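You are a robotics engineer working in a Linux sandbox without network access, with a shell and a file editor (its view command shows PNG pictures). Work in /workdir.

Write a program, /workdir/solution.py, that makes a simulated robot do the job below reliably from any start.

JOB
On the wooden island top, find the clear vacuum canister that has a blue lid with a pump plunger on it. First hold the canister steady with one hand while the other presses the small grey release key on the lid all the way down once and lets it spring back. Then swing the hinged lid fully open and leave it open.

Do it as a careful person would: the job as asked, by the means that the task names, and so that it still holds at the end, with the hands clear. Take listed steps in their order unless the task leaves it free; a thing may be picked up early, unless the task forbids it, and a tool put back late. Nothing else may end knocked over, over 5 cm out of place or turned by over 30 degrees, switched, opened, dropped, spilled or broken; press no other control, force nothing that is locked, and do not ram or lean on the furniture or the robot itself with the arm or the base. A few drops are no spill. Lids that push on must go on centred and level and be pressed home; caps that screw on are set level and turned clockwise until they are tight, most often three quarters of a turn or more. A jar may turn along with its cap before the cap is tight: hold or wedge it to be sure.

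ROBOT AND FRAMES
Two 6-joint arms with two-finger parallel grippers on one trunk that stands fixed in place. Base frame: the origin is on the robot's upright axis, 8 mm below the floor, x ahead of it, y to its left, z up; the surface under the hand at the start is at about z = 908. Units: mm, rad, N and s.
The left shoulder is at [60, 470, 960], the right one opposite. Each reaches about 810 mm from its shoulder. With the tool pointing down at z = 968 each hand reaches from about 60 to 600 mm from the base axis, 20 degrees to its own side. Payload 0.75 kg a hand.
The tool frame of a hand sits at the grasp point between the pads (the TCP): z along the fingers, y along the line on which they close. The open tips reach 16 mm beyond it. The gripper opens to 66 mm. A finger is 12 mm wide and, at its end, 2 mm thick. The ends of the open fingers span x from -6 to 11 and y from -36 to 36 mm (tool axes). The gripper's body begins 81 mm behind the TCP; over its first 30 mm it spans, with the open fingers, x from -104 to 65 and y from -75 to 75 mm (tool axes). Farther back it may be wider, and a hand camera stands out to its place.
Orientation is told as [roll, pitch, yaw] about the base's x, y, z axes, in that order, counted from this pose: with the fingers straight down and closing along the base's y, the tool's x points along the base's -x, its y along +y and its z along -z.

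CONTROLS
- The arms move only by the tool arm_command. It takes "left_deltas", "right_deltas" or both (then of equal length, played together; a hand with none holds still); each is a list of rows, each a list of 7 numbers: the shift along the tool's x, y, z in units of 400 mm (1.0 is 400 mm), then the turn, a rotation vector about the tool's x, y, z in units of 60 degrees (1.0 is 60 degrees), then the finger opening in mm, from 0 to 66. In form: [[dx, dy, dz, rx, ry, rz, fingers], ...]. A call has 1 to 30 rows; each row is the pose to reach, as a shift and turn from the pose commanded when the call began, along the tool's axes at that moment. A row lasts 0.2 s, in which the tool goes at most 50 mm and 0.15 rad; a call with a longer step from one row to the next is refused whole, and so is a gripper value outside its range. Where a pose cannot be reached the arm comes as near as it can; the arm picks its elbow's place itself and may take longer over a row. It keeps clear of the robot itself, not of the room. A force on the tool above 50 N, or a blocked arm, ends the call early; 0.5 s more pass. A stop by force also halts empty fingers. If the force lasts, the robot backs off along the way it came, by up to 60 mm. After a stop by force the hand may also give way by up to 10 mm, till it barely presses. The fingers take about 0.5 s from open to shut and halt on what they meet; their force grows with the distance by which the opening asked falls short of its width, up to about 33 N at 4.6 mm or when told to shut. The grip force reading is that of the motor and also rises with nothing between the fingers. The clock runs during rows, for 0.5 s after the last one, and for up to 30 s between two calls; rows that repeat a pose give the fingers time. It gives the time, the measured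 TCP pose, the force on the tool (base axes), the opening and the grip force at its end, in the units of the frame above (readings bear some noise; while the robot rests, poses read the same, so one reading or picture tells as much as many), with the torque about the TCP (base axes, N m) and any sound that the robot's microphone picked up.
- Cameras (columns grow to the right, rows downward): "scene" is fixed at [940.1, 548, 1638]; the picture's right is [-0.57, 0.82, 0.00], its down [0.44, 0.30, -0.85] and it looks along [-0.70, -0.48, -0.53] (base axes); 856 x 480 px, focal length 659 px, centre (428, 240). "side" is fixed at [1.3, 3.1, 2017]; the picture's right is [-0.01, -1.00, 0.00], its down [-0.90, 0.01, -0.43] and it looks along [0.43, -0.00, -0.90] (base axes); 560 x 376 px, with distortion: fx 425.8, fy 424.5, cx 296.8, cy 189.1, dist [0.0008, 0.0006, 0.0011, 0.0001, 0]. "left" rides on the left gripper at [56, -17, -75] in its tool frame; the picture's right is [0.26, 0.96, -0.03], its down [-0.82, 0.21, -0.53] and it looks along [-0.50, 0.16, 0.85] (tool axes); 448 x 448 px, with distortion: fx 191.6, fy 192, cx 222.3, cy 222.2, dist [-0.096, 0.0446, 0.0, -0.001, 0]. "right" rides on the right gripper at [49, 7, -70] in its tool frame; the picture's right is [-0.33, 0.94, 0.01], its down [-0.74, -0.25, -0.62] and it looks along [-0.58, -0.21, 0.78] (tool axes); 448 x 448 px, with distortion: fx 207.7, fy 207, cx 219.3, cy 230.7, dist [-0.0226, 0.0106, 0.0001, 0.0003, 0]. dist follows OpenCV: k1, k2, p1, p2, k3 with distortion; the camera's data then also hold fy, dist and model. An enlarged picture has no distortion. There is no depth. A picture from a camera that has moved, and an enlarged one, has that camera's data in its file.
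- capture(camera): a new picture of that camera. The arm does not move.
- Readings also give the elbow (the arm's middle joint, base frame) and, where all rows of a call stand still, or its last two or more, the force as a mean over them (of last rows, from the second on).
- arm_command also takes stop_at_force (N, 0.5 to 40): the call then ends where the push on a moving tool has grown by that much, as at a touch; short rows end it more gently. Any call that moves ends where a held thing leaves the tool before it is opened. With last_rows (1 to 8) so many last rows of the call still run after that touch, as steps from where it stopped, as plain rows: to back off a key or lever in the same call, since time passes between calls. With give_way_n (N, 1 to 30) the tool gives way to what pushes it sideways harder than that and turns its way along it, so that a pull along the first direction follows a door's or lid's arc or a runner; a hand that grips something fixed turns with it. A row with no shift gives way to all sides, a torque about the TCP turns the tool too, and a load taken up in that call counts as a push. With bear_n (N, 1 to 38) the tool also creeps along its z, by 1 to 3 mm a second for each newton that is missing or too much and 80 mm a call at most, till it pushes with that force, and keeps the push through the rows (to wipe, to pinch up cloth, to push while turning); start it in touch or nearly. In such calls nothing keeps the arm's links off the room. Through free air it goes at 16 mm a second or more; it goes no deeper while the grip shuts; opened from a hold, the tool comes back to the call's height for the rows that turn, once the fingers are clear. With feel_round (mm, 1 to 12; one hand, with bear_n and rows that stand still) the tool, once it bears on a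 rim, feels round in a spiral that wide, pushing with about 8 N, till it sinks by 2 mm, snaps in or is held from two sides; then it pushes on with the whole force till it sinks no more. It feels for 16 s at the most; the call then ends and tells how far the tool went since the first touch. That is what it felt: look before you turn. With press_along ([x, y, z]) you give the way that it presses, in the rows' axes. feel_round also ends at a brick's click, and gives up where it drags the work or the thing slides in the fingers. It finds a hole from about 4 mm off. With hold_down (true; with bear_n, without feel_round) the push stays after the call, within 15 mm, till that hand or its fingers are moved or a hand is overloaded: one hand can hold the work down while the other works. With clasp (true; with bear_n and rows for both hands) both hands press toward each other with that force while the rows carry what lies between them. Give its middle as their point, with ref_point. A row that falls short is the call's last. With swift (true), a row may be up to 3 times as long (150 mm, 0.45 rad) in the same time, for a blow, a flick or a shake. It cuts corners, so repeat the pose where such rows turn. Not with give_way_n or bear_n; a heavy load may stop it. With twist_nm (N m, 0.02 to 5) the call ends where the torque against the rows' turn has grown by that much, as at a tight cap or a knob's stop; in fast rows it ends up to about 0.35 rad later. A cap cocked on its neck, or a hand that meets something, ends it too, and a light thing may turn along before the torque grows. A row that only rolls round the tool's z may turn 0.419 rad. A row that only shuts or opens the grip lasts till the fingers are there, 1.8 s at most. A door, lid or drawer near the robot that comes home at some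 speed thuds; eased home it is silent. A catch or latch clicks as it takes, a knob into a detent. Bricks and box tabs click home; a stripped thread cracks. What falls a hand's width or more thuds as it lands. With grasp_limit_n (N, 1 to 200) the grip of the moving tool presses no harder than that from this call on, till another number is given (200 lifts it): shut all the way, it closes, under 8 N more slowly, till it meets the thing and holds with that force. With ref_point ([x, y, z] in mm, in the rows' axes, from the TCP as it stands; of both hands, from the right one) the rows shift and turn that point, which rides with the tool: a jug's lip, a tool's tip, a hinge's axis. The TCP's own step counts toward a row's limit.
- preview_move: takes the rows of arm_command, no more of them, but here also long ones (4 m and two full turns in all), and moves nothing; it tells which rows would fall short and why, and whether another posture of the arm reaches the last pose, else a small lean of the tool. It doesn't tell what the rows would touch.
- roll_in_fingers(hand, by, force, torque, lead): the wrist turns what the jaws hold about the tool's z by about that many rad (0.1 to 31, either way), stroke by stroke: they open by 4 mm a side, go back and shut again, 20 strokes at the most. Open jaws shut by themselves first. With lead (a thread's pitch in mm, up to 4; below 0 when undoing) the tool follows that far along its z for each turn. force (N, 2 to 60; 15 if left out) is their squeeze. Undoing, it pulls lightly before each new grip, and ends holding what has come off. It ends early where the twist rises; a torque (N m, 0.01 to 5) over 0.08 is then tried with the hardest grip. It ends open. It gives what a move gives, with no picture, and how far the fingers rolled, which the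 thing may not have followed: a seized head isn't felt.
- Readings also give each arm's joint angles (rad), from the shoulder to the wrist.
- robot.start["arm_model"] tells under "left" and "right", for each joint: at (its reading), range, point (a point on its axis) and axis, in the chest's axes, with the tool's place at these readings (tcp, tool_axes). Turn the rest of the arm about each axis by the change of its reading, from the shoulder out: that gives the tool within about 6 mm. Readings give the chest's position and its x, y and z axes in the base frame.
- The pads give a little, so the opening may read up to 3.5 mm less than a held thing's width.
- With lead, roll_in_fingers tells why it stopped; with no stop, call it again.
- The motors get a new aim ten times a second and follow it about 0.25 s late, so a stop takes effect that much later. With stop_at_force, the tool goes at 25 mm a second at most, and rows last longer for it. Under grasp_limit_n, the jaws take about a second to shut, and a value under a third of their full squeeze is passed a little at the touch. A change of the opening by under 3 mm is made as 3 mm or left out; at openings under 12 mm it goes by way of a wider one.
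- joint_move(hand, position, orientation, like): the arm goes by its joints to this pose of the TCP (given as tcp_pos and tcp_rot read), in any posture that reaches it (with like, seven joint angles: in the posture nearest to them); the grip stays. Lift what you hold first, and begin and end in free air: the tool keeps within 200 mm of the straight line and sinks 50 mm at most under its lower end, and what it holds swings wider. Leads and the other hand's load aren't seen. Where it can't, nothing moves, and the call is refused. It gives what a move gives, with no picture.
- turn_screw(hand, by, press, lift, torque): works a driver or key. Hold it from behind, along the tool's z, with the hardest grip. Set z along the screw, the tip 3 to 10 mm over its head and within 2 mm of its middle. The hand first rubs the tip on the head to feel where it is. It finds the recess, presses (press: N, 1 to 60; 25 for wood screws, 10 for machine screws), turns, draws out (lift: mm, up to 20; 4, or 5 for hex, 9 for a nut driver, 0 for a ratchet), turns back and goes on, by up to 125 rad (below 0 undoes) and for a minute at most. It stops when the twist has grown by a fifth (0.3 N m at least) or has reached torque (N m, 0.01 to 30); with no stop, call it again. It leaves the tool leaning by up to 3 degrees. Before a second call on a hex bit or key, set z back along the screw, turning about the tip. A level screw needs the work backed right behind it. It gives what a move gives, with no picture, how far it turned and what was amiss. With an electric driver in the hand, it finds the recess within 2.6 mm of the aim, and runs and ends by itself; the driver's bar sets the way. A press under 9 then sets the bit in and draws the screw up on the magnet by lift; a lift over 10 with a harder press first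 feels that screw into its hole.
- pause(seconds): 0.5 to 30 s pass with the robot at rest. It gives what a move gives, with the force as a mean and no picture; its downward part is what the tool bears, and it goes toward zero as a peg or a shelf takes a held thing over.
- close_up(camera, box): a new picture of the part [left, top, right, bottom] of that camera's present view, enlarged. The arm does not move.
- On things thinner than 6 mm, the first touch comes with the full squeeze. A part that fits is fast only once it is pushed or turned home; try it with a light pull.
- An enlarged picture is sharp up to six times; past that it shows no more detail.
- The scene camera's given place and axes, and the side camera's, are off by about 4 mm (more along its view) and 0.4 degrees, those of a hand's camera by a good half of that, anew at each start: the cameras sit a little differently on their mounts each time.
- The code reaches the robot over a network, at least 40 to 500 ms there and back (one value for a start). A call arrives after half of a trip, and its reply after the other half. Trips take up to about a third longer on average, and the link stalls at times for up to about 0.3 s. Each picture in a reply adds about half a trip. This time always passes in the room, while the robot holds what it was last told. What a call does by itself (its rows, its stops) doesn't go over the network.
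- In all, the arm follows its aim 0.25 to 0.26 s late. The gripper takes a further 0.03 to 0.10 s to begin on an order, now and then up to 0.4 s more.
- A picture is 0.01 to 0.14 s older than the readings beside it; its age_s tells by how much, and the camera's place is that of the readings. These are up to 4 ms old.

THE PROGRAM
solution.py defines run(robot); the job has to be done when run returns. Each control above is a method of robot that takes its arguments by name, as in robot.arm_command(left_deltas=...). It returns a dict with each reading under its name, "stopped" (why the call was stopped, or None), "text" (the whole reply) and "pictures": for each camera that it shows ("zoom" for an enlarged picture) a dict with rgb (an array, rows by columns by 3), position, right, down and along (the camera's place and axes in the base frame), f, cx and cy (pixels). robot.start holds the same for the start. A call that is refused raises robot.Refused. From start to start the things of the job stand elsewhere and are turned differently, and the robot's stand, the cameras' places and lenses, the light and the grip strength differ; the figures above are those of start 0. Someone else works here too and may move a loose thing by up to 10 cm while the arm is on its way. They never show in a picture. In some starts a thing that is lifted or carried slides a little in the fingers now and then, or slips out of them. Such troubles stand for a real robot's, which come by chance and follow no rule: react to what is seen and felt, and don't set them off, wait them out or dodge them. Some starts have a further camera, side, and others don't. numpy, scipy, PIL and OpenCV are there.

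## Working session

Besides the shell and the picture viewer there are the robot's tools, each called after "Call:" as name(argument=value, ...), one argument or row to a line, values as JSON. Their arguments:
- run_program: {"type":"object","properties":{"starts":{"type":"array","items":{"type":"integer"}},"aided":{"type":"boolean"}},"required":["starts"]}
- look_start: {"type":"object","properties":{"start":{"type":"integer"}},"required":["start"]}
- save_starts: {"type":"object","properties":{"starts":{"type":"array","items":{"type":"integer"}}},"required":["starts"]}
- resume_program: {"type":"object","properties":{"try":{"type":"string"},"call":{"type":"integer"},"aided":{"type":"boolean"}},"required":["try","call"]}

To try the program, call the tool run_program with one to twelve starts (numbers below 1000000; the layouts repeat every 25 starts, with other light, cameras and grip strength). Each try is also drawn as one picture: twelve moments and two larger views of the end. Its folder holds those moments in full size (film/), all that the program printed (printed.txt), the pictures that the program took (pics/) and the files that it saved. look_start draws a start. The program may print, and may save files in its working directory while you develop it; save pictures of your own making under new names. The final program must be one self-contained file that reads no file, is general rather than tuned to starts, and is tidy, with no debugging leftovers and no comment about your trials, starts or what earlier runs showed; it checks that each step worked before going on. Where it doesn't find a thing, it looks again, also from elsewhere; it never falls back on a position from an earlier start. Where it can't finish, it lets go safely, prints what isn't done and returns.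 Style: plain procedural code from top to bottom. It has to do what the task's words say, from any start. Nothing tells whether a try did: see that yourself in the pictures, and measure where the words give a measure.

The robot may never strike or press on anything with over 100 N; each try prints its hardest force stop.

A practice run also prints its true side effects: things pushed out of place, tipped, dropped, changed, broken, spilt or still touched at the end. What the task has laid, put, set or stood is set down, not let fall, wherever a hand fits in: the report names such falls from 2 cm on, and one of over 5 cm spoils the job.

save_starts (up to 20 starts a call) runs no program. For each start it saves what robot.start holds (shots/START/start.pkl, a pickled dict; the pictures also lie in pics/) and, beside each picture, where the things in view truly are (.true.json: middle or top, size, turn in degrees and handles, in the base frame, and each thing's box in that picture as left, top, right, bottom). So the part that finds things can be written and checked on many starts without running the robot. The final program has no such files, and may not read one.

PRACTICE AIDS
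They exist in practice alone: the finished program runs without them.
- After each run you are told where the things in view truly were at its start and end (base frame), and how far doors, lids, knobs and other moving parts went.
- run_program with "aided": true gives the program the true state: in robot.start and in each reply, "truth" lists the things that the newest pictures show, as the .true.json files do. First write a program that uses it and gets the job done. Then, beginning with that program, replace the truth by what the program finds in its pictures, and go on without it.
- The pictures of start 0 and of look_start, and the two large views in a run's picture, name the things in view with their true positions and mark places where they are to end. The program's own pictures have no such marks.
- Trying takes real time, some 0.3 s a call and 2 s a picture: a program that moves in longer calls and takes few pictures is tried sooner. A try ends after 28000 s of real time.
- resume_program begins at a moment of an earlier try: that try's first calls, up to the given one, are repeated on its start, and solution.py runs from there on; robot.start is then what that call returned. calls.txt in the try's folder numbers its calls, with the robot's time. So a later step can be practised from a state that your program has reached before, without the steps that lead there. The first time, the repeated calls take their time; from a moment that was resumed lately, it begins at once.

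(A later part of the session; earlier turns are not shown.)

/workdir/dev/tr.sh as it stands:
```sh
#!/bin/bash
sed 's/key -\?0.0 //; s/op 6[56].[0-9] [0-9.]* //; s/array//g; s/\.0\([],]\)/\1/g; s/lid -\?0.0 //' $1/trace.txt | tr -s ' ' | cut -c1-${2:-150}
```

View /workdir/pics/h.png

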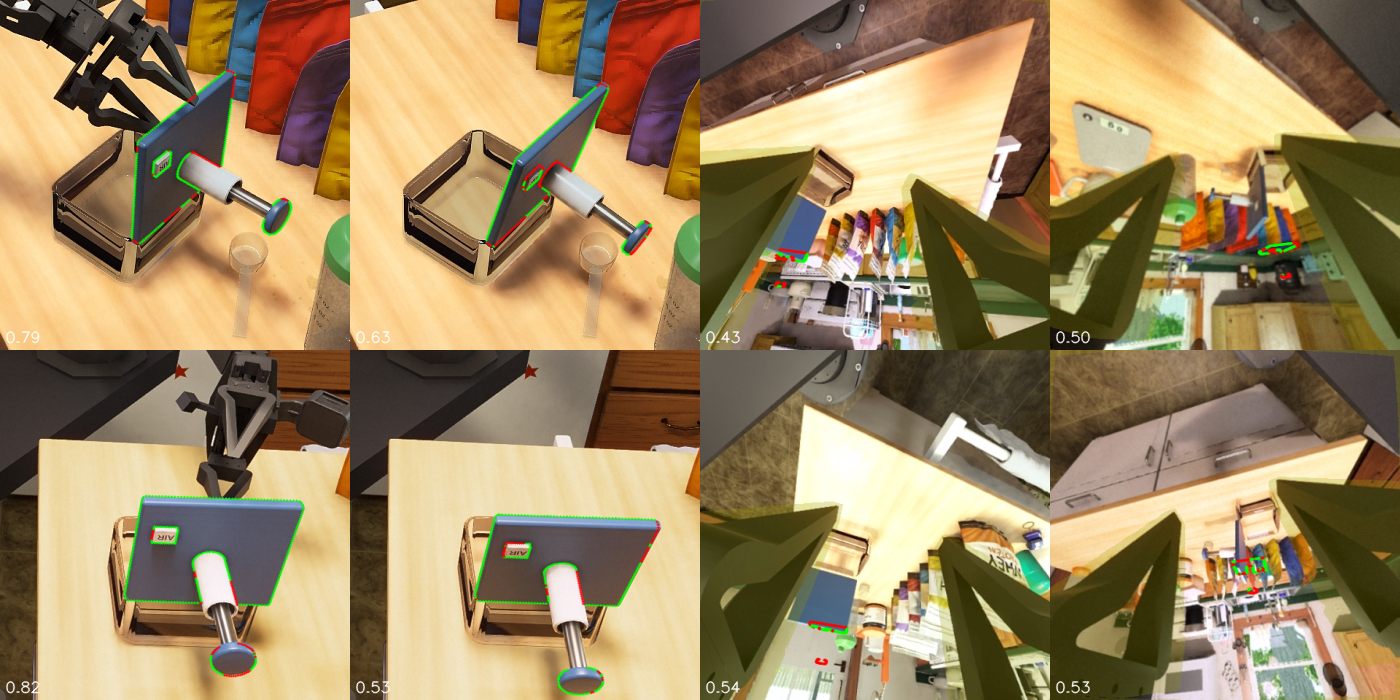

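```bash
cd /workdir && dev/tr.sh runs/037_start57 135 | sed -n "103,113p" | sed -E 's/\] \[[-0-9. ]*\] F/] F/'; grep -h plan_lift runs/037_start57/trace.txt | cut -c1-60; grep -h "## spot (" runs/037_start50/trace.txt runs/037_start69/trace.txt | cut -c1-80; python3 - <<'E'
import glob,re
out=[]
for f in sorted(glob.glob('runs/03[047]_start*/trace.txt')+glob.glob('runs/02[56]_start*/trace.txt')):
    prev=None;lag=0;m=0
    for l in open(f):
        g=re.match(r'\S+ [lr] (\S+) \d+ \[(.*?)\]',l)
        if not g: continue
        z=float(g.group(2).split()[2])
        if g.group(1)=='lower<set_li': lag=max(0,lag+2+z-prev);m=max(m,lag)
        elif m: out.append(round(m));m=lag=0
        prev=z
print(sorted(out))
E
```

```text
111.6 l weigh_<swing_ 1 [ 22.7 -67.1 82.7] F [ 9 -5 -19] lid 0.1 [470, -104, 939] 153.0 4 
112.4 l weigh_<swing_ 1 [ 22.6 -66.8 83.2] F [ 10 -6 -19] lid 0.1 [471, -104, 939] 153.0 4 
113.1 l weigh_<swing_ 1 [ 22.9 -66.7 84.4] F [ 10 -9 -20] lid 0.1 [471, -103, 940] 153.0 5 
113.9 l weigh_<swing_ 1 [ 23.5 -66.2 86.5] F [ 15 -10 -20] lid 0.1 [470, -103, 941] 153.0 6 
## weigh_lip 10.6 [0.85, 0.79] ('true', 0.1, [470, -103, 941], 153, 6)
115.1 l lower<set_li 3 [ 21.8 -69.5 87.6] F [ 3 -5 -15] lid 0.1 [472, -100, 941] 152.0 6 
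115.8 l lower<set_li 1 [ 21.9 -69.3 89.5] F [ 26 -18 -8] lid 0.1 [472, -100, 942] 152.0 7 
116.6 l lower<set_li 1 [ 21.2 -69.4 90.3] F [ 23 -18 -8] lid 0.1 [473, -100, 942] 152.0 7 
117.3 l lower<set_li 1 [ 21.2 -69.8 89.7] F [ 22 -17 -6] lid 0.1 [473, -100, 942] 152.0 7 
118.1 l lower<set_li 1 [ 20.9 -71.3 88.1] F [ 21 -16 -7] lid 0.1 [473, -99, 941] 152.0 6 
118.9 l lower<set_li 1 [ 20.4 -71.2 88.8] F [ 14 -10 -5] lid 0.1 [473, -99, 942] 151.0 6 
## plan_lift [4.04, 'left', (20, 15, -30, 0, 15, 0)] [0.86, 
## plan_lift [5.23, 'left', (20, 15, -30, 0, 15, 0)] [0.89, 
## spot (array([473.3,  46.8, 918.2]), -157.0) [0.83] 
## spot (array([865.7, 370.3, 954.4]), -66.0) [0.4, 0.61] ('true', 99.8, [481.0,
## spot (array([863.2, 357.7, 955.3]), -63.8) [0.4, 0.69] ('true', 99.8, [481.0,
## spot (array([529.7,   7.4, 904.2]), -138.1) [0.93] 
## spot (array([ 877.7, -235.1,  971.7]), -38.1) [0.18, 0.61] ('true', 99.9, [52
## spot (array([ 889. , -249.8,  951.9]), -126.0) [0.17, 0.62] ('true', 99.9, [5
[0, 1, 1, 1, 2, 2, 3, 4, 4, 4, 5, 6, 6, 6, 6, 6, 6, 7, 7, 8, 8, 8, 8, 8, 9, 9, 10, 10, 10, 11, 11, 11, 12, 12, 12, 13, 13, 13, 13, 14, 14, 15, 15, 16, 16, 16, 16, 17, 17, 17, 17, 18, 19, 19, 22, 22, 22, 22, 22, 23, 23, 23]
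```

```bash
cd /workdir && cat dev/ed.py && sed -n 1,420p dev/main.py
```

```text
import re
s=open('dev/main.py').read()
def put(name,new):
    global s
    m=re.search(r'^def '+name+r'\(.*?(?=^def |^# -----|\Z)',s,re.S|re.M); s=s[:m.start()]+(new.strip('\n')+'\n\n\n' if new else '')+s[m.end():]
def rep(a,b):
    global s
    assert s.count(a)==1,(s.count(a),a)
    s=s.replace(a,b)
def save():
    open('dev/main.py','w').write(s.rstrip('\n')+'\n')
    open('solution.py','w').write(s.rstrip('\n')+'\n'+open('dev/trace.py').read())
"""Hold the vacuum canister, press its release key once, then swing its lid fully open.

Lengths are in mm, angles in degrees and poses are 4 x 4 matrices. The canister's frame sits
under its middle on the table: x along the hinge, y toward the hinge, z up.
"""
from itertools import product

import cv2
import numpy as np
from numpy.linalg import inv, norm
from scipy.spatial.transform import Rotation

HANDS = ('left', 'right')
UPPER_ARM, FOREARM, WRIST_TO_TCP = 305.8, 300, 199.7
JOINT_SLACK = np.array([0.1, 0.55, 0.4, 0.25, 0.25, 0])
FINGERS_DOWN = np.diag([-1., 1., -1.])
TIP_X, TIP_Z, TIP_HALF_WIDTH = 3.5, 16, 5

TABLE_ABOUT = 905
LID_BOTTOM, LID_TOP, WALL_Y, LIP_Y = 80, 92, -65, -79
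HINGE_AT = (0, 66.5, 86)
KEY_TOP = (50, -40, 97.5)
BARREL, ROD, KNOB = (15.7, 92, 152), (8, 152, 200), (19, 200, 210)  # radius, bottom, top
AJAR, SURELY_FREE, FULLY_OPEN = 0.9, 5, 100

HOLD_OPENING, WIDE = 56, 66
MOST_FORCE, FREE_LID_LOAD = 42, 2.8
LIGHT_LAG, FIRM_LAG = 7, 20
TAP_STROKES = (85, 110, 130, 130, 149, 149)
OTHER, BLUE, HIDDEN = 0, 1, 2


def require(condition, trouble):
    if not condition:
        raise RuntimeError(trouble)


# ---------------------------------------------------------------- geometry

def pose(rotation, position):
    matrix = np.eye(4)
    matrix[:3, :3], matrix[:3, 3] = rotation, position
    return matrix


def shift(x, y, z):
    return pose(np.eye(3), (x, y, z))


def turn(axes, angles):
    return pose(Rotation.from_euler(axes, angles, degrees=True).as_matrix(), 0)


def apply(matrix, points):
    return np.asarray(points, float) @ matrix[:3, :3].T + matrix[:3, 3]


def turn_between(a, b):
    return Rotation.from_matrix(a[:3, :3].T @ b[:3, :3]).as_rotvec(degrees=True)


def swung(angle):
    """The lid's pose in the canister's frame when it is open by this angle."""
    return shift(*HINGE_AT) @ turn('x', -angle) @ inv(shift(*HINGE_AT))


def lattice(xs, ys, zs):
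    return np.array(list(product(xs, ys, zs)), float)


def drum(radius, *heights):
    return np.array([[radius * np.cos(a), radius * np.sin(a), z] for a in np.arange(24) * np.pi / 12 for z in heights])


def rounded(points, radius):
    ball = lattice(*[np.linspace(-1, 1, 5)] * 3)
    ball = ball[np.abs(ball).max(1) == 1]
    return (points[:, None] + radius * ball / norm(ball, axis=1, keepdims=True)).reshape(-1, 3)


LID_PARTS = {
    'plate': (rounded(lattice((-71, 71), (-75, 61), (84, 88)), 4), BLUE),
    'key': (lattice((39, 61), (-49, -31), (93, 97.3)), OTHER),
    'barrel': (drum(*BARREL), OTHER),
    'rod': (drum(*ROD), HIDDEN),
    'knob': (np.vstack([drum(*np.add(KNOB, bevel)) for bevel in ((0, 2.5, -2.5), (-2, 0, 0))]), BLUE),
}

# Finger roots, rail, the two camera housings and the wrist, in the tool frame.
HAND_BODY = np.vstack([
    lattice((-27, 0, 31), np.linspace(-30, 30, 5), (-50,)),
    lattice((-26, -4, 18), np.linspace(-75, 75, 9), (-72, -97)),
    lattice((45, 66), (-26, 0, 26), (-66, -90)),
    lattice((-110, -85, -60), (-22, 0, 22), (-95, -135)),
    lattice((-35, -8, 20), (-26, 0, 26), np.linspace(-110, -210, 5)),
])


# ---------------------------------------------------------------- pictures

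def prepare(picture):
    """The picture as an ideal pinhole view, with maps of its absolute and relative blueness."""
    view = dict(picture)
    rgb = picture['rgb']
    view['seen'] = np.ones(rgb.shape[:2], np.uint8)
    if picture.get('dist') is not None:
        f, cx, cy = picture['f'], picture['cx'], picture['cy']
        lens = np.array([[f, 0, cx], [0, picture.get('fy', f), cy], [0, 0, 1]])
        ideal = np.array([[f, 0, cx], [0, f, cy], [0, 0, 1]])
        maps = cv2.initUndistortRectifyMap(lens, np.float64(picture['dist']), None, ideal, rgb.shape[1::-1], cv2.CV_32F)
        rgb = cv2.remap(rgb, *maps, cv2.INTER_LINEAR, borderMode=cv2.BORDER_REPLICATE)
        view['seen'] = cv2.remap(view['seen'], *maps, cv2.INTER_NEAREST)
    red, green, blue = cv2.split(cv2.GaussianBlur(np.float32(rgb), (0, 0), 0.8))
    view['rgb'] = rgb
    view['tint'] = blue - 0.7 * red - 0.3 * green
    view['hue'] = view['tint'] / (blue + 25)
    return view


def blue_mask(view, level):
    return np.clip((view['hue'] - float(level)) / 0.08 + 0.5, 0, 1)


def project(view, points):
    rays = np.asarray(points) - view['position']
    depth = np.maximum(rays @ view['along'], 3)
    return np.stack([view['cx'] + view['f'] * (rays @ view['right']) / depth,
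                     view['cy'] + view['f'] * (rays @ view['down']) / depth], -1)


def sample(image, pixels, how=cv2.INTER_LINEAR, outside=0):
    grid = np.float32(pixels).reshape(len(pixels), -1, 2)
    return cv2.remap(image, grid, None, how, borderValue=outside).reshape(pixels.shape[:-1])


def paint(image, pixels, value):
    cv2.fillPoly(image, [np.int32(np.clip(pixels, -8000, 8000) * 8)], value, shift=3)


def outline(eye, cloud, spacing=2.5):
    """Evenly spaced points round the silhouette of a convex cloud."""
    rays = cloud - eye
    axes = np.linalg.svd(rays.mean(0)[None])[2]
    flat = rays @ axes[1:].T / np.maximum(np.abs(rays @ axes[0]), 1)[:, None]
    ring = cloud[cv2.convexHull(np.float32(flat * 1000), returnPoints=False)[:, 0]]
    ring = np.vstack([ring, ring[0]])
    along = np.r_[0, np.cumsum(norm(np.diff(ring, axis=0), axis=1))]
    stops = np.arange(0, along[-1], spacing)
    return np.column_stack([np.interp(stops, along, column) for column in ring.T])


def hide_fingers(view, tool, opening):
    """Mark the part of a hand's own picture that its fingers cover."""
    inner = opening / 2
    blade = np.vstack([lattice((-4, 10), (inner - 2, inner + 4), (18,)),
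                       lattice((-25, 25), (inner, inner + 26), (-42,))])
    root = lattice((-27, 28), (inner, inner + 27), (-44, -62))
    for side, cloud in product((-1, 1), (blade, root)):
        paint(view['seen'], project(view, outline(view['position'], apply(tool, cloud * [1, side, 1]))), 0)


def expect(view, lid):
    """How the lid would look at this pose: where it is blue, and points and outward normals on that area's border."""
    eye = apply(inv(lid), view['position'])
    names = sorted(LID_PARTS, key=lambda name: -norm(LID_PARTS[name][0].mean(0) - eye))
    names.remove('plate')
    names.insert(0 if eye[2] > LID_TOP else len(names), 'plate')
    labels = np.zeros(view['seen'].shape, np.uint8)
    points, normals = [], []
    for name in names:
        cloud, label = LID_PARTS[name]
        ring = outline(eye, cloud, 3 if name == 'plate' else 2)
        pixels = project(view, apply(lid, ring))
        paint(labels, pixels, label)
        tangent = np.roll(pixels, -1, 0) - np.roll(pixels, 1, 0)
        points.append(ring)
        normals.append(tangent[:, ::-1] * [1, -1] / (norm(tangent, axis=1, keepdims=True) + 1e-9))
    labels[view['seen'] == 0] = HIDDEN
    points, normals = np.vstack(points), np.vstack(normals)
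    pixels = project(view, apply(lid, points))
    before, after = (sample(labels, pixels + d * normals, cv2.INTER_NEAREST, HIDDEN).astype(int) for d in (-2, 2))
    border = before + after == BLUE
    return labels == BLUE, points[border], (normals * (before - after)[:, None])[border]


def border_offsets(view, image, least_drop, pixels, normals, reach):
    """How far along each normal the blue really ends, and whether it does so clearly."""
    half = max(2, reach // 3)
    steps = np.arange(-reach - half, reach + half + 1)
    lines = pixels[:, None] + steps[None, :, None] * normals[:, None]
    drop = cv2.filter2D(sample(image, lines), -1, np.r_[np.ones(half), 0, -np.ones(half)][None] / half)
    drop *= cv2.erode(sample(view['seen'], lines, cv2.INTER_NEAREST), np.ones((1, 2 * half + 1)))
    drop = drop[:, half:-half]
    best = np.argmax(drop[:, 1:-1] * (1 - 0.4 * (steps[half + 1:-half - 1] / reach) ** 2), 1) + 1
    low, top, high = (drop[np.arange(len(best)), best + d] for d in (-1, 0, 1))
    fraction = np.clip((high - low) / np.maximum(2 * (2 * top - low - high), 1e-6), -1, 1)
    return best - reach + fraction, (top > least_drop) & (low > 0) & (high > 0)


def nudge(centre, amounts):
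    return centre @ pose(Rotation.from_rotvec(amounts[3:], degrees=True).as_matrix(), amounts[:3]) @ inv(centre)


def fit_lid(view, guess, centre, spread):
    """Shift and turn the guess about a centre, by about the spread, till its blue borders lie on the picture's.

    Gives the pose and the share of the borders that match.
    """
    area, points, _ = expect(view, guess)
    if len(points) < 40:
        return guess, 0
    blue = blue_mask(view, np.clip(0.45 * np.percentile(view['hue'][area], 65) - 0.02, 0, 0.2))
    amounts = np.zeros(6)
    for reach in (40, 30, 20, 14, 9, 6, 4, 4, 4):
        lid = nudge(centre, amounts) @ guess
        area, points, normals = expect(view, lid)
        if len(points) < 40:
            return guess, 0
        pixels = project(view, apply(lid, points))
        image, least_drop = (blue, 0.3) if reach > 6 else (view['tint'], 6)
        offsets, clear = border_offsets(view, image, least_drop, pixels, normals, reach)
        moved = [project(view, apply(nudge(centre, amounts + d) @ guess, points)) for d in np.eye(6) * 0.01]
        slopes = ((moved - pixels) * normals).sum(2).T / 0.01
        firmness = (0.8 * reach / np.array(spread)) ** 2
        step = np.zeros(6)
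        for width in np.geomspace(reach, reach / 6, 8):
            weighted = slopes.T * clear / (1 + ((offsets - slopes @ step) / width) ** 2) ** 2
            step = np.linalg.solve(weighted @ slopes + np.diag(firmness), weighted @ offsets - firmness * amounts)
        amounts += step
    slack = np.clip(view['f'] / norm(apply(lid, points) - view['position'], axis=1), 1.3, 3)
    matching = np.mean(clear & (np.abs(offsets - slopes @ step) < slack))
    return nudge(centre, amounts) @ guess, matching * min(1, blue[area].mean() / 0.3)


def blue_squares(view):
    """The likeliest poses of a lid-sized blue square over the work top."""
    cell = 5
    grid = np.stack(np.meshgrid(np.arange(150, 850, cell), np.arange(-550, 550, cell), [TABLE_ABOUT + LID_TOP]), -1)
    grid = grid[:, :, 0]
    plan = sample((blue_mask(view, 0) + blue_mask(view, 0.14)) * view['seen'] / 2, project(view, grid))
    across, ahead = np.mgrid[-135:136:cell, -135:136:cell]
    yaws = np.arange(0, 90, 7.5)
    matches = []
    for c, s in zip(np.cos(np.radians(yaws)), np.sin(np.radians(yaws))):
        size = np.maximum(np.abs(c * ahead + s * across), np.abs(c * across - s * ahead))
        inside, around = size < 73, (size > 78) & (size < 98)
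        matches.append(cv2.filter2D(plan, -1, inside / inside.sum() - around / around.sum()))
    match, yaw = np.max(matches, 0), yaws[np.argmax(matches, 0)]
    squares = []
    while len(squares) < 3 and match.max() > 0.25:
        best = np.unravel_index(match.argmax(), match.shape)
        squares.append(shift(*grid[best][:2], TABLE_ABOUT) @ turn('z', yaw[best]))
        match[norm(grid - grid[best], axis=2) < 120] = 0
    return squares


# ---------------------------------------------------------------- looking

def look(rig, camera):
    view = prepare(rig['robot'].capture(camera=camera)['pictures'][camera])
    if camera in HANDS:
        hide_fingers(view, reading(rig, camera), rig['now'][camera + '_opening'])
    return view


def look_closely(rig, camera, point, radius):
    """An enlarged view from a fixed camera of what lies round a point."""
    whole = rig['robot'].start['pictures'][camera]
    size = np.array(whole['rgb'].shape[1::-1])
    half = np.minimum(whole['f'] * radius / norm(point - whole['position']) * size / size[1], size / 2)
    middle = np.clip(project(whole, point), half, size - half)
    box = [int(edge) for edge in (*(middle - half), *(middle + half))]
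    return prepare(rig['robot'].close_up(camera=camera, box=box)['pictures']['zoom'])


def search(rig, camera):
    """The shut canister's pose as one camera sees it, and how well it matches."""
    whole = look(rig, camera)
    best = (None, 0)
    for square in blue_squares(whole):
        if camera in HANDS:
            view, spread = whole, (30, 30, 30, 5, 5, 10)
        else:
            view, spread = look_closely(rig, camera, apply(square, (0, 0, 115)), 140), (20, 20, 20, 0.4, 0.4, 10)
        fits = [fit_lid(view, square @ turn('z', quarter) @ shift(0, 7, 0), square @ shift(0, 0, LID_TOP), spread)
                for quarter in (0, 90, 180, 270)]
        best = max(fits + [best], key=lambda fit: fit[1])
        if best[1] > 0.6:
            break
    return best


def upright(lid):
    """The pose of the canister standing level under a lid, and the lid's opening angle."""
    canister = shift(*apply(lid, HINGE_AT)) @ turn('z', np.degrees(np.arctan2(lid[1, 0], lid[0, 0])))
    return canister @ inv(shift(*HINGE_AT)), -turn_between(canister, lid)[0]


def spot(rig, cameras):
    """The shut canister's pose from whichever of these cameras sees it best, or None."""
    lid, match = max((search(rig, camera) for camera in cameras), key=lambda fit: fit[1])
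    return upright(lid)[0] if match > 0.6 else None


def sight(rig, hand, lid, doubt):
    """Learn from a hand's own picture of the lid how far the hand truly is from its reading; False if it can't.

    The doubt tells about how far off the present estimate may be; a fit that is twice as far off does not count.
    """
    view, tool = look(rig, hand), reading(rig, hand)
    guess = tool @ inv(actual(rig, hand)) @ lid
    fits = []
    for offset, spread in product(sorted(lattice(*[(0, -doubt, doubt)] * 3), key=norm), (8, 3)):
        seen, match = fit_lid(view, shift(*offset) @ guess, tool, np.repeat((spread, spread / 2), 3))
        error = inv(tool) @ lid @ inv(seen) @ tool
        jump = norm((error - rig['error'][hand])[:3, 3]) / doubt
        if match > 0.5 and jump < 2:
            fits.append((match - jump / 20, error))
            if match > 0.85:
                break
    if fits:
        rig['error'][hand] = max(fits, key=lambda fit: fit[0])[1]
    return bool(fits)


def measure_lid(rig, canister, angles, least_match):
    """The canister's pose and the lid's angle by the fixed cameras, starting from these angles; None if unclear."""
    fits = []
    for camera in rig['fixed']:
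        view = look_closely(rig, camera, apply(canister, (0, 60, 130)), 190)
        fits += [fit_lid(view, canister @ swung(angle), canister @ shift(*HINGE_AT), (15, 15, 10, 15, 0.4, 6))
                 for angle in angles]
    lid, match = max(fits, key=lambda fit: fit[1])
    return upright(lid) if match > least_match else None


# ---------------------------------------------------------------- arm kinematics

def wrist_frame(waist, shoulder, elbow):
    """The forearm's frame at the wrist, seen from the shoulder."""
    return turn('ZY', (waist, -shoulder)) @ shift(UPPER_ARM, 0, 0) @ turn('y', 90 + elbow) @ shift(0, 0, FOREARM)


def posture(rig, hand, tool):
    """Waist, shoulder, elbow, forearm roll, wrist bend and tool spin for a tool pose, with the elbow up."""
    x, y, z = apply(tool, (0, 0, -WRIST_TO_TCP)) - rig['shoulder'][hand]
    stretch = (norm((x, y, z)) ** 2 - UPPER_ARM ** 2 - FOREARM ** 2) / (2 * UPPER_ARM * FOREARM)
    elbow = np.arccos(np.clip(stretch, -1, 1))
    shoulder = np.arctan2(z, np.hypot(x, y)) + np.arctan2(np.sin(elbow), UPPER_ARM / FOREARM + np.cos(elbow))
    arm = np.degrees((np.arctan2(y, x), shoulder, elbow))
    wrist = wrist_frame(*arm)[:3, :3].T @ tool[:3, :3]
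    angles = (np.arctan2(wrist[1, 2], wrist[0, 2]), np.arccos(np.clip(wrist[2, 2], -1, 1)),
              np.arctan2(wrist[2, 1], -wrist[2, 0]))
    return np.r_[arm, np.degrees(angles)]


def tool_at(rig, hand, joints):
    wrist = shift(*rig['shoulder'][hand]) @ wrist_frame(*joints[:3])
    return wrist @ turn('ZYZ', joints[3:]) @ shift(0, 0, WRIST_TO_TCP)


def reading(rig, hand):
    rotation = Rotation.from_euler('xyz', rig['now'][hand + '_tcp_rot']).as_matrix()
    return pose(rotation @ FINGERS_DOWN, rig['now'][hand + '_tcp_pos'])


def actual(rig, hand):
    return reading(rig, hand) @ rig['error'][hand]


# ---------------------------------------------------------------- planning

def over(value, easy, limit):
    """A cost that begins past the easy value, is 1 at the limit and soars beyond it."""
    share = max(0, (value - easy) / (limit - easy))
    return share ** 2 + 30 * max(0, share - 1)


def box_distance(points, low, high):
    outside = np.maximum(low - points, points - high)
    return norm(np.maximum(outside, 0), axis=1) + np.minimum(outside.max(1), 0)


def crowding(tool, angle=0):
    """The cost of the hand's nearness to the table and the canister, for a tool pose in the canister's frame."""
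    body = apply(tool, HAND_BODY)
    by_lid = apply(inv(swung(angle)), body)
    by_pump = np.column_stack([norm(by_lid[:, :2], axis=1), by_lid[:, 2]])
    gaps = [body[:, 2] - 8,
            box_distance(body, (-75, WALL_Y, 0), (75, 65, LID_BOTTOM)),
            box_distance(by_lid, (-75, LIP_Y, LID_BOTTOM), (75, 65, LID_TOP)),
            box_distance(by_pump, (-KNOB[0], LID_TOP), (KNOB[0], KNOB[2])) - 7]
    return over(np.min(gaps), 30, 12)


def awkwardness(rig, hand, canister, tool, angle=0):
    """The cost of a tool pose in the canister's frame: joint limits, tight spots and likeness to poses that failed."""
    _, _, elbow, roll, bend, spin = posture(rig, hand, canister @ tool)
    beyond = apply(canister @ tool, HAND_BODY)[:, 0].max() - canister[0, 3]
    repeats = sum(norm(turn_between(failed, canister @ tool)) < 20 for failed in rig['failed'])
    return (over(elbow, 64, 26) + over(bend, 38, 17) + over(bend, 70, 112) + over(abs(roll), 70, 150)
            + over(abs(spin), 100, 155) + crowding(tool, angle) + over(beyond, 0, 170) + repeats / 2)


def blindness(rig, hand, tool):
    """The share of the lid's landmarks that the hand's camera misses from a tool pose in the canister's frame."""
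    view, mount = rig['eyes'][hand]
    marks = np.vstack([lattice((-75, 0, 75), (LIP_Y, 0, 65), (LID_TOP,)), KEY_TOP, (0, 0, 205)])
    return 1 - sample(view['seen'], project(view, apply(mount @ inv(tool), marks)), cv2.INTER_NEAREST).mean()


def stand_off(tool):
    return shift(0, 0, 45) @ tool @ shift(0, 0, -65)


def astride(slope, lean, flip, opening):
    """A tool pose with the lower fingertip at the origin, pointing along y, the jaws square to an edge along x."""
    return (turn('x', -90 - slope) @ turn('y', lean) @ shift(0, -opening / 2, 0) @ turn('z', flip)
            @ shift(-TIP_X, 0, -TIP_Z))
```

```bash
cd /workdir && sed -n 420,830p dev/main.py
```

```text
def hold_poses():
    """Poses with one fingertip on the lid and the other just off the canister's wall, each with its own cost."""
    for (side, wall), along, slope, lean, flip in product(((180, 65), (90, 75), (-90, 75)), (-42, -20, 20, 42),
                                                          (35, 45, 55), range(-45, 46, 15), (0, 180)):
        height = LID_TOP - HOLD_OPENING * np.cos(np.radians(slope))
        tool = turn('z', side) @ shift(along, -wall - 7, height) @ astride(slope, lean, flip, HOLD_OPENING)
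        to_key = norm(apply(tool, (0, 0, TIP_Z))[:2] - KEY_TOP[:2])
        yield over(abs(lean), 0, 60) + over(abs(slope - 50), 0, 30) + over(to_key, 100, 60), tool


def press_poses():
    """Poses with the lowest corner of the shut fingertips on the key, each with its own cost.

    The fingers stay side by side: a thin tip that lies flat on the key could lodge in it.
    """
    for heading, dip, spin in product(np.arange(0, 360, 7.5), (30, 37, 45, 55, 65), range(-170, 180, 20)):
        tool = turn('ZYZ', (heading, 90 + dip, spin))
        corner = TIP_X + TIP_HALF_WIDTH * np.clip(-tool[2, 0] / 0.2, -1, 1)
        if abs(tool[2, 1]) < 0.5:
            yield 1.3 * over(dip, 75, 35), shift(*KEY_TOP) @ tool @ shift(-corner, 0, -TIP_Z)


def lift_ways():
    """The ways to set the lower finger under the lid's lip, the upper one clear of the key, each with its own cost."""
    for along, slope, lean, flip in product((-45, -20, 0, 20), (15, 25, 35), range(-60, 61, 15), (0, 180)):
        yield over(abs(lean), 10, 65) + over(slope, 20, 40) + over(abs(along), 0, 90), (along, slope, lean, flip, 0, 0)


def lift_pose(way, angle):
    """The tool pose in the canister's frame at which the lower finger carries the lid's lip at this angle."""
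    along, slope, lean, flip, levelling, swivel = way
    share = np.clip(angle / FULLY_OPEN, 0, 1)
    tucked = (WALL_Y - LIP_Y - 1.5 - TIP_HALF_WIDTH * abs(np.sin(np.radians(lean)))) / np.cos(np.radians(slope))
    depth = np.interp(angle, (30, 70), (tucked, 26))
    slope -= levelling * share
    lip = apply(swung(angle), (along, LIP_Y, LID_BOTTOM))
    tip = lip + apply(turn('x', -max(slope, angle)), (0, depth, 0))
    return shift(*tip) @ astride(slope, lean + swivel * share, flip, WIDE)


def run_up(tool):
    """The pose from which a tap on the lip starts: as low as the upper finger allows."""
    upper_tip = apply(tool, lattice((TIP_X,), (-WIDE / 2, WIDE / 2), (TIP_Z,)))[:, 2].max()
    return shift(0, 0, LID_TOP + 5 - upper_tip) @ tool


def tap_poses():
    """Poses under the shut lid's lip with room for a run-up, each with its own cost."""
    for cost, way in lift_ways():
        yield 2 * cost + crowding(run_up(lift_pose(way, 0))), lift_pose(way, 0)


def ranked(rig, hand, canister, poses):
    """The poses that suit a hand best, cheapest first."""
    rough = sorted(((cost + awkwardness(rig, hand, canister, tool), tool) for cost, tool in poses), key=lambda c: c[0])
    return sorted(((cost + awkwardness(rig, hand, canister, stand_off(tool))
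                    + 2 * blindness(rig, hand, stand_off(tool)) + blindness(rig, hand, shift(0, 0, 15) @ tool), tool)
                   for cost, tool in rough[:120]), key=lambda c: c[0])[:20]


def plan_release(rig, canister):
    """Which hand holds and which presses, and their tool poses in the canister's frame."""
    plans = []
    for holder, presser in (HANDS, HANDS[::-1]):
        for (hold_cost, hold), (press_cost, press) in product(ranked(rig, holder, canister, hold_poses()),
                                                              ranked(rig, presser, canister, press_poses())):
            swept = np.vstack([apply(press, HAND_BODY), apply(stand_off(press), HAND_BODY)])
            gap = norm(swept[:, None] - apply(hold, HAND_BODY), axis=2).min()
            plans.append((hold_cost + press_cost + over(gap, 90, 50), holder, hold, presser, press))
    return min(plans, key=lambda plan: plan[0])


def plan_tap(rig, canister):
    """Which hand taps the lip, and its tool pose in the canister's frame."""
    return min(((*ranked(rig, hand, canister, tap_poses())[0], hand) for hand in HANDS), key=lambda plan: plan[0])


def plan_lift(rig, canister, angle):
    """Which hand swings the lid open from this angle, and the way it does so."""
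    plans = []
    for hand, (cost, way) in product(HANDS, lift_ways()):
        first = lift_pose(way, angle)
        cost += awkwardness(rig, hand, canister, shift(0, -15, -14) @ first, angle)
        if cost < 10:
            cost += (awkwardness(rig, hand, canister, stand_off(first), angle)
                     + 3 * blindness(rig, hand, inv(swung(angle)) @ stand_off(first)))
        plans.append((cost, hand, way))
    whole = []
    for (cost, hand, way), levelling, swivel in product(sorted(plans)[:30], (-15, 0, 15), (-20, 0, 20)):
        way = (*way[:4], levelling, swivel)
        swing = max(awkwardness(rig, hand, canister, lift_pose(way, later), later) for later in (25, 50, 75, 106))
        whole.append((cost + 2 * swing + over(abs(swivel) + abs(levelling), 0, 70), hand, way))
    return min(whole)


# ---------------------------------------------------------------- moving

def send(rig, hand, steps, grasp_limit_n=200, swift=False):
    """One arm call. The steps are poses relative to the one last commanded."""
    rows = [[*map(float, step[:3, 3] / 400), *map(float, turn_between(np.eye(4), step) / 60), rig['opening'][hand]]
            for step in steps]
    rig['now'] = rig['robot'].arm_command(**{hand + '_deltas': rows}, grasp_limit_n=grasp_limit_n, swift=swift)
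    rig['clicked'] |= 'click' in str(rig['now'].get('heard'))
    require(not rig['now']['stopped'], rig['now']['stopped'])


def subdivide(poses, stride):
    """The same path in straight steps that are no longer than the stride and turn less than a row may."""
    path = poses[:1]
    for start, goal in zip(poses, poses[1:]):
        travel, twist = goal[:3, 3] - start[:3, 3], turn_between(start, goal)
        count = int(max(norm(travel) / stride, norm(twist) / 7.5)) + 1
        path += [pose(start[:3, :3] @ Rotation.from_rotvec(twist * share, degrees=True).as_matrix(),
                      start[:3, 3] + travel * share) for share in np.arange(1, count + 1) / count]
    return path


def follow(rig, hand, waypoints, stride):
    """Take the tool through true poses. Friction makes each joint trail its command, so the command leads it."""
    path = subdivide([actual(rig, hand), *waypoints], stride)
    joints = [posture(rig, hand, tool @ inv(rig['error'][hand])) for tool in path]
    commands = [tool_at(rig, hand, joints[0] + rig['lead'][hand])]
    for before, after in zip(joints, joints[1:]):
        rig['lead'][hand] = np.clip(rig['lead'][hand] + 8 * (after - before), -JOINT_SLACK, JOINT_SLACK)
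        commands.append(tool_at(rig, hand, after + rig['lead'][hand]))
    commands = subdivide(commands, stride + 8)
    for first in range(0, len(commands) - 1, 30):
        send(rig, hand, [inv(commands[first]) @ command for command in commands[first + 1:first + 31]])


def miss(rig, hand, goal):
    return goal[:3, 3] - actual(rig, hand)[:3, 3]


def move_by(rig, hand, travel):
    """Shift the tool along the base axes; gives how far it really went."""
    before = actual(rig, hand)
    follow(rig, hand, [shift(*travel) @ before], 5)
    return -miss(rig, hand, before)


def settle(rig, hand, goal, within=2.5):
    """Go to a true pose and correct till the tool is there."""
    for _ in range(8):
        follow(rig, hand, [goal], 12)
        if norm(miss(rig, hand, goal)) < within:
            return
    require(norm(miss(rig, hand, goal)) < 3 * within, f'the {hand} hand cannot get to its place')


def ease_off(rig, hand, height):
    """If a hand bears on something, raise its command in steps till the tool itself has risen by this much."""
    if hand in rig['bearing']:
        step = 2.5 * height
        for _ in range(int(120 / step)):
            height -= move_by(rig, hand, (0, 0, step))[2]
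            if height < 0:
                break
        rig['bearing'].remove(hand)


def lower(rig, hand, goal, most_lag):
    """Lower a hand in small steps to a true pose. Gives False if something holds it back by more than this lag."""
    lag = 0
    while miss(rig, hand, goal)[2] < 0:
        if lag > most_lag:
            rig['bearing'].add(hand)
            return False
        sideways = np.clip(miss(rig, hand, goal)[:2], -3, 3) * (lag < 1.5)
        lag = max(0, lag + 2 + move_by(rig, hand, (*sideways, -3))[2])
    return True


def touch_down(rig, hand, goal):
    """Lower a hand onto a true pose till it bears lightly on what is there."""
    above, below = shift(0, 0, 8) @ goal, shift(0, 0, -8) @ goal
    require(lower(rig, hand, above, FIRM_LAG) and not lower(rig, hand, below, LIGHT_LAG),
            f'the {hand} hand did not feel the lid where it should be')


def bear_down(rig, hand, depth, till_click=False):
    """Press harder by lowering the command up to this far; gives how far it was lowered."""
    lowered = 0
    while lowered < depth and norm(rig['now'][hand + '_ft_force']) < MOST_FORCE and not (till_click and rig['clicked']):
        move_by(rig, hand, (0, 0, -4))
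        lowered += 4
    return lowered


def swing_arm(rig, hand, goal):
    """Go to a far pose joint by joint, turning at the waist while the arm is drawn in and high."""
    start, end = posture(rig, hand, actual(rig, hand)), posture(rig, hand, goal)
    outer, inner = sorted((start, end), key=lambda joints: joints[1])
    corner = np.r_[outer[0], 0.75 * inner[1:3] + 0.25 * outer[1:3], (inner[3:] + outer[3:]) / 2]
    legs = np.vstack([np.linspace(start, corner, 7)[1:], np.linspace(corner, end, 7)[1:]])
    follow(rig, hand, [tool_at(rig, hand, joints) for joints in legs], 40)


def come_near(rig, hand, opening, lid, tool, near):
    """Bring a hand to a pose near its working pose, correcting it by its own camera on the way and there.

    Shut fingers may hide the lid from the second look; then the first correction stands.
    """
    unseen = f'the {hand} hand does not see the lid where it was'
    rig['opening'][hand] = WIDE
    rig['out'].append(hand)
    swing_arm(rig, hand, stand_off(tool))
    settle(rig, hand, stand_off(tool), 10)
    require(sight(rig, hand, lid, 27), unseen)
    rig['opening'][hand] = opening
    settle(rig, hand, near)
    require(sight(rig, hand, lid, 6) or opening == 0, unseen)
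    settle(rig, hand, near)


def clear_hands(rig):
    """Let go and take the hands back to where they started, the last one out first."""
    for hand in rig['out'][::-1]:
        ease_off(rig, hand, 8)
        back = actual(rig, hand) @ shift(0, 0, -30)
        follow(rig, hand, [back, shift(0, 0, 45) @ back @ shift(0, 0, -35)], 20)
        rig['error'][hand] = np.eye(4)
        swing_arm(rig, hand, rig['home'][hand])
        rig['out'].remove(hand)


# ---------------------------------------------------------------- the job

def locate(rig, last):
    """The canister's pose and the lid's angle. Looks where it last stood, then all over, then from either hand."""
    seen = last is not None and measure_lid(rig, last, np.linspace(0, FULLY_OPEN, 4), 0.65)
    if seen:
        return seen
    canister = spot(rig, rig['fixed'])
    for hand, side in zip(HANDS, (1, -1)):
        if canister is None:
            rig['out'].append(hand)
            swing_arm(rig, hand, shift(0, -200 * side, 40) @ rig['home'][hand] @ turn('ZY', (40 * side, -15)))
            canister = spot(rig, [hand])
            clear_hands(rig)
    require(canister is not None, 'the canister is nowhere to be seen')
    return measure_lid(rig, canister, (0,), 0.5) or (canister, 0)


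def take_hold(rig, hand, canister, tool):
    """Bear on the lid with one finger and close the other on the canister's wall."""
    come_near(rig, hand, HOLD_OPENING, canister, tool, shift(0, 0, 14) @ tool)
    touch_down(rig, hand, tool)
    rig['opening'][hand] = 0
    send(rig, hand, [np.eye(4)] * 8, grasp_limit_n=9)
    rig['opening'][hand] = WIDE
    require(rig['now'][hand + '_opening'] > 20, f'the {hand} hand has no hold of the canister')


def press_key(rig, hand, tool):
    """Press the key down to its stop. It clicks half way, so the push is doubled from there."""
    rig['clicked'] = False
    touch_down(rig, hand, tool)
    depth = bear_down(rig, hand, 70, till_click=True)
    require(rig['clicked'], 'the release key did not click')
    rig['released'] = True
    bear_down(rig, hand, depth + 16)


def release(rig, canister):
    """Hold the canister with one hand and press the key with the other."""
    _, holder, hold, presser, press = plan_release(rig, canister)
    take_hold(rig, holder, canister, canister @ hold)
    come_near(rig, presser, 0, canister, canister @ press, canister @ shift(0, 0, 18) @ press)
    require(rig['now'][holder + '_opening'] > 20, f'the {holder} hand has lost its hold of the canister')
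    press_key(rig, presser, canister @ press)


def reach_under_lip(rig, hand, canister, angle, tool):
    """Set the lower finger a little under the pose, in the canister's frame, at which it carries the lip."""
    view, mount = rig['eyes'][hand]
    eye_over_lid = apply(tool @ inv(mount), view['position'])[2] - LID_TOP
    near = shift(0, -30, max(-5, 25 - eye_over_lid)) @ tool
    come_near(rig, hand, WIDE, canister @ swung(angle), canister @ tool, canister @ near)
    for out, within in ((25, 8), (7, 4)):
        settle(rig, hand, canister @ shift(*apply(turn('x', -angle), (0, -out, -14))) @ tool, within)


def set_lip_down(rig, hand, canister, tool):
    """Lower the finger till it is free of the lip, then draw it out."""
    lower(rig, hand, canister @ shift(0, -3.5, -10) @ tool, FIRM_LAG)
    ease_off(rig, hand, 1.5)
    move_by(rig, hand, -25 * canister[:3, 1])


def weigh_lip(rig, hand, tool):
    """Raise the lip a little; gives how much more the hand then bears than it did on its way up to it."""
    free, laden = [], []
    for _ in range(30):
        rising = move_by(rig, hand, (0, 0, 3))[2] > 1.5
        height, load = -miss(rig, hand, tool)[2], -rig['now'][hand + '_ft_force'][2]
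        if rising and height < -4:
            free.append(load)
        if rising and height > 5:
            laden.append(load)
        if len(laden) == 2:
            break
    require(free and laden, f'the {hand} hand could not feel the weight of the lid')
    return np.mean(laden) - np.median(free[-5:])


def tap_lip(rig, canister, stroke):
    """Free a stiff catch by a short, quick tap under the lip, which the canister is too heavy to follow.

    Only the shoulder moves, since no other joint's speed limit may draw the tap out into a lift.
    """
    _, tool, hand = plan_tap(rig, canister)
    reach_under_lip(rig, hand, canister, 0, tool)
    settle(rig, hand, canister @ shift(0, -2.5, 0) @ run_up(tool))
    move_by(rig, hand, (0, 0, 2))
    before = reading(rig, hand)
    per_mm = np.degrees((0, 1, 0, 0, 0, 0)) / norm(before[:3, 3] - rig['shoulder'][hand])
    aims = [tool_at(rig, hand, posture(rig, hand, before) + z * per_mm) for z in (stroke, 72 - 0.3 * stroke)]
    try:
        send(rig, hand, [inv(before) @ aim for aim in aims], swift=True)
    finally:
        rig['lead'][hand][1] *= -1
        set_lip_down(rig, hand, canister, tool)


def carry_lip(rig, hand, canister, way, angle):
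    """Carry the lip round the hinge to the lid's stop, checking on the way that the lid keeps up."""
    lag = 0
    for aim in (25, 90, FULLY_OPEN + 2):
        if aim + lag > angle:
            arc = np.linspace(angle, aim + lag, int((aim + lag - angle) / 3) + 2)
            follow(rig, hand, [canister @ lift_pose(way, wider) for wider in arc], 9)
            seen = aim < FULLY_OPEN and measure_lid(rig, canister, (angle, aim), 0.6)
            angle = aim + lag
            lag = angle - seen[1] if seen else 3
            require(lag < 14, 'the lid has slipped off the finger')
    follow(rig, hand, [canister @ lift_pose(way, 85)], 12)


def swing_open(rig, canister, angle):
    """Swing the lid open by its lip. Sets it down again if a stiff catch makes the canister come up with it."""
    _, hand, way = plan_lift(rig, canister, angle)
    tool = lift_pose(way, angle)
    reach_under_lip(rig, hand, canister, angle, tool)
    if angle < SURELY_FREE:
        settle(rig, hand, canister @ shift(0, 0, -24) @ tool)
        if weigh_lip(rig, hand, canister @ tool) > FREE_LID_LOAD:
            set_lip_down(rig, hand, canister, tool)
            return
        angle += 6
    else:
        settle(rig, hand, canister @ lift_pose(way, angle - 3))
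    carry_lip(rig, hand, canister, way, angle)


def set_up(robot):
    """What the program keeps track of: the newest readings, and each hand's aim, error and fixed data."""
    start = robot.start
    rig = {'robot': robot, 'now': start, 'clicked': False, 'released': False, 'out': [], 'bearing': set(), 'failed': [],
           'fixed': [camera for camera in ('scene', 'side') if camera in start['pictures']],
           'opening': {}, 'error': {}, 'lead': {}, 'shoulder': {}, 'home': {}, 'eyes': {}}
    for hand in HANDS:
        rig['opening'][hand], rig['error'][hand], rig['lead'][hand] = WIDE, np.eye(4), np.zeros(6)
        rig['home'][hand] = reading(rig, hand)
        rig['shoulder'][hand] = np.add(start['chest position'], start['arm_model'][hand]['point'][1])
        view = prepare(start['pictures'][hand])
        hide_fingers(view, reading(rig, hand), 30)
        rig['eyes'][hand] = view, reading(rig, hand)
    return rig


def run(robot):
    rig = set_up(robot)
    canister, shut, strokes, troubles = None, 0, [], 0
    for _ in range(20):
        try:
            clear_hands(rig)
            canister, angle = locate(rig, canister)
            if not rig['released']:
                release(rig, canister)
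            elif angle > FULLY_OPEN - 2.5:
                print(f'Done: the key was pressed and the lid stands open by {angle:.0f} degrees.')
                return
            elif strokes and angle < shut + AJAR:
                print('The lid is still in its catch, so its lip gets a tap.')
                tap_lip(rig, canister, strokes.pop(0))
            else:
                shut, strokes = min(angle, 1.5), list(TAP_STROKES)
                swing_open(rig, canister, angle)
        except (RuntimeError, robot.Refused) as trouble:
            print(f'This step did not work: {trouble}')
            rig['failed'] += [actual(rig, hand) for hand in rig['out'][-1:]]
            troubles += 1
            if troubles == 6:
                break
    try:
        clear_hands(rig)
    except (RuntimeError, robot.Refused) as trouble:
        print(f'The hands are not clear: {trouble}')
    print('Not done: the lid was not seen fully open.' if rig['released'] else
          'Not done: the key is not pressed and the lid is not open.')
```

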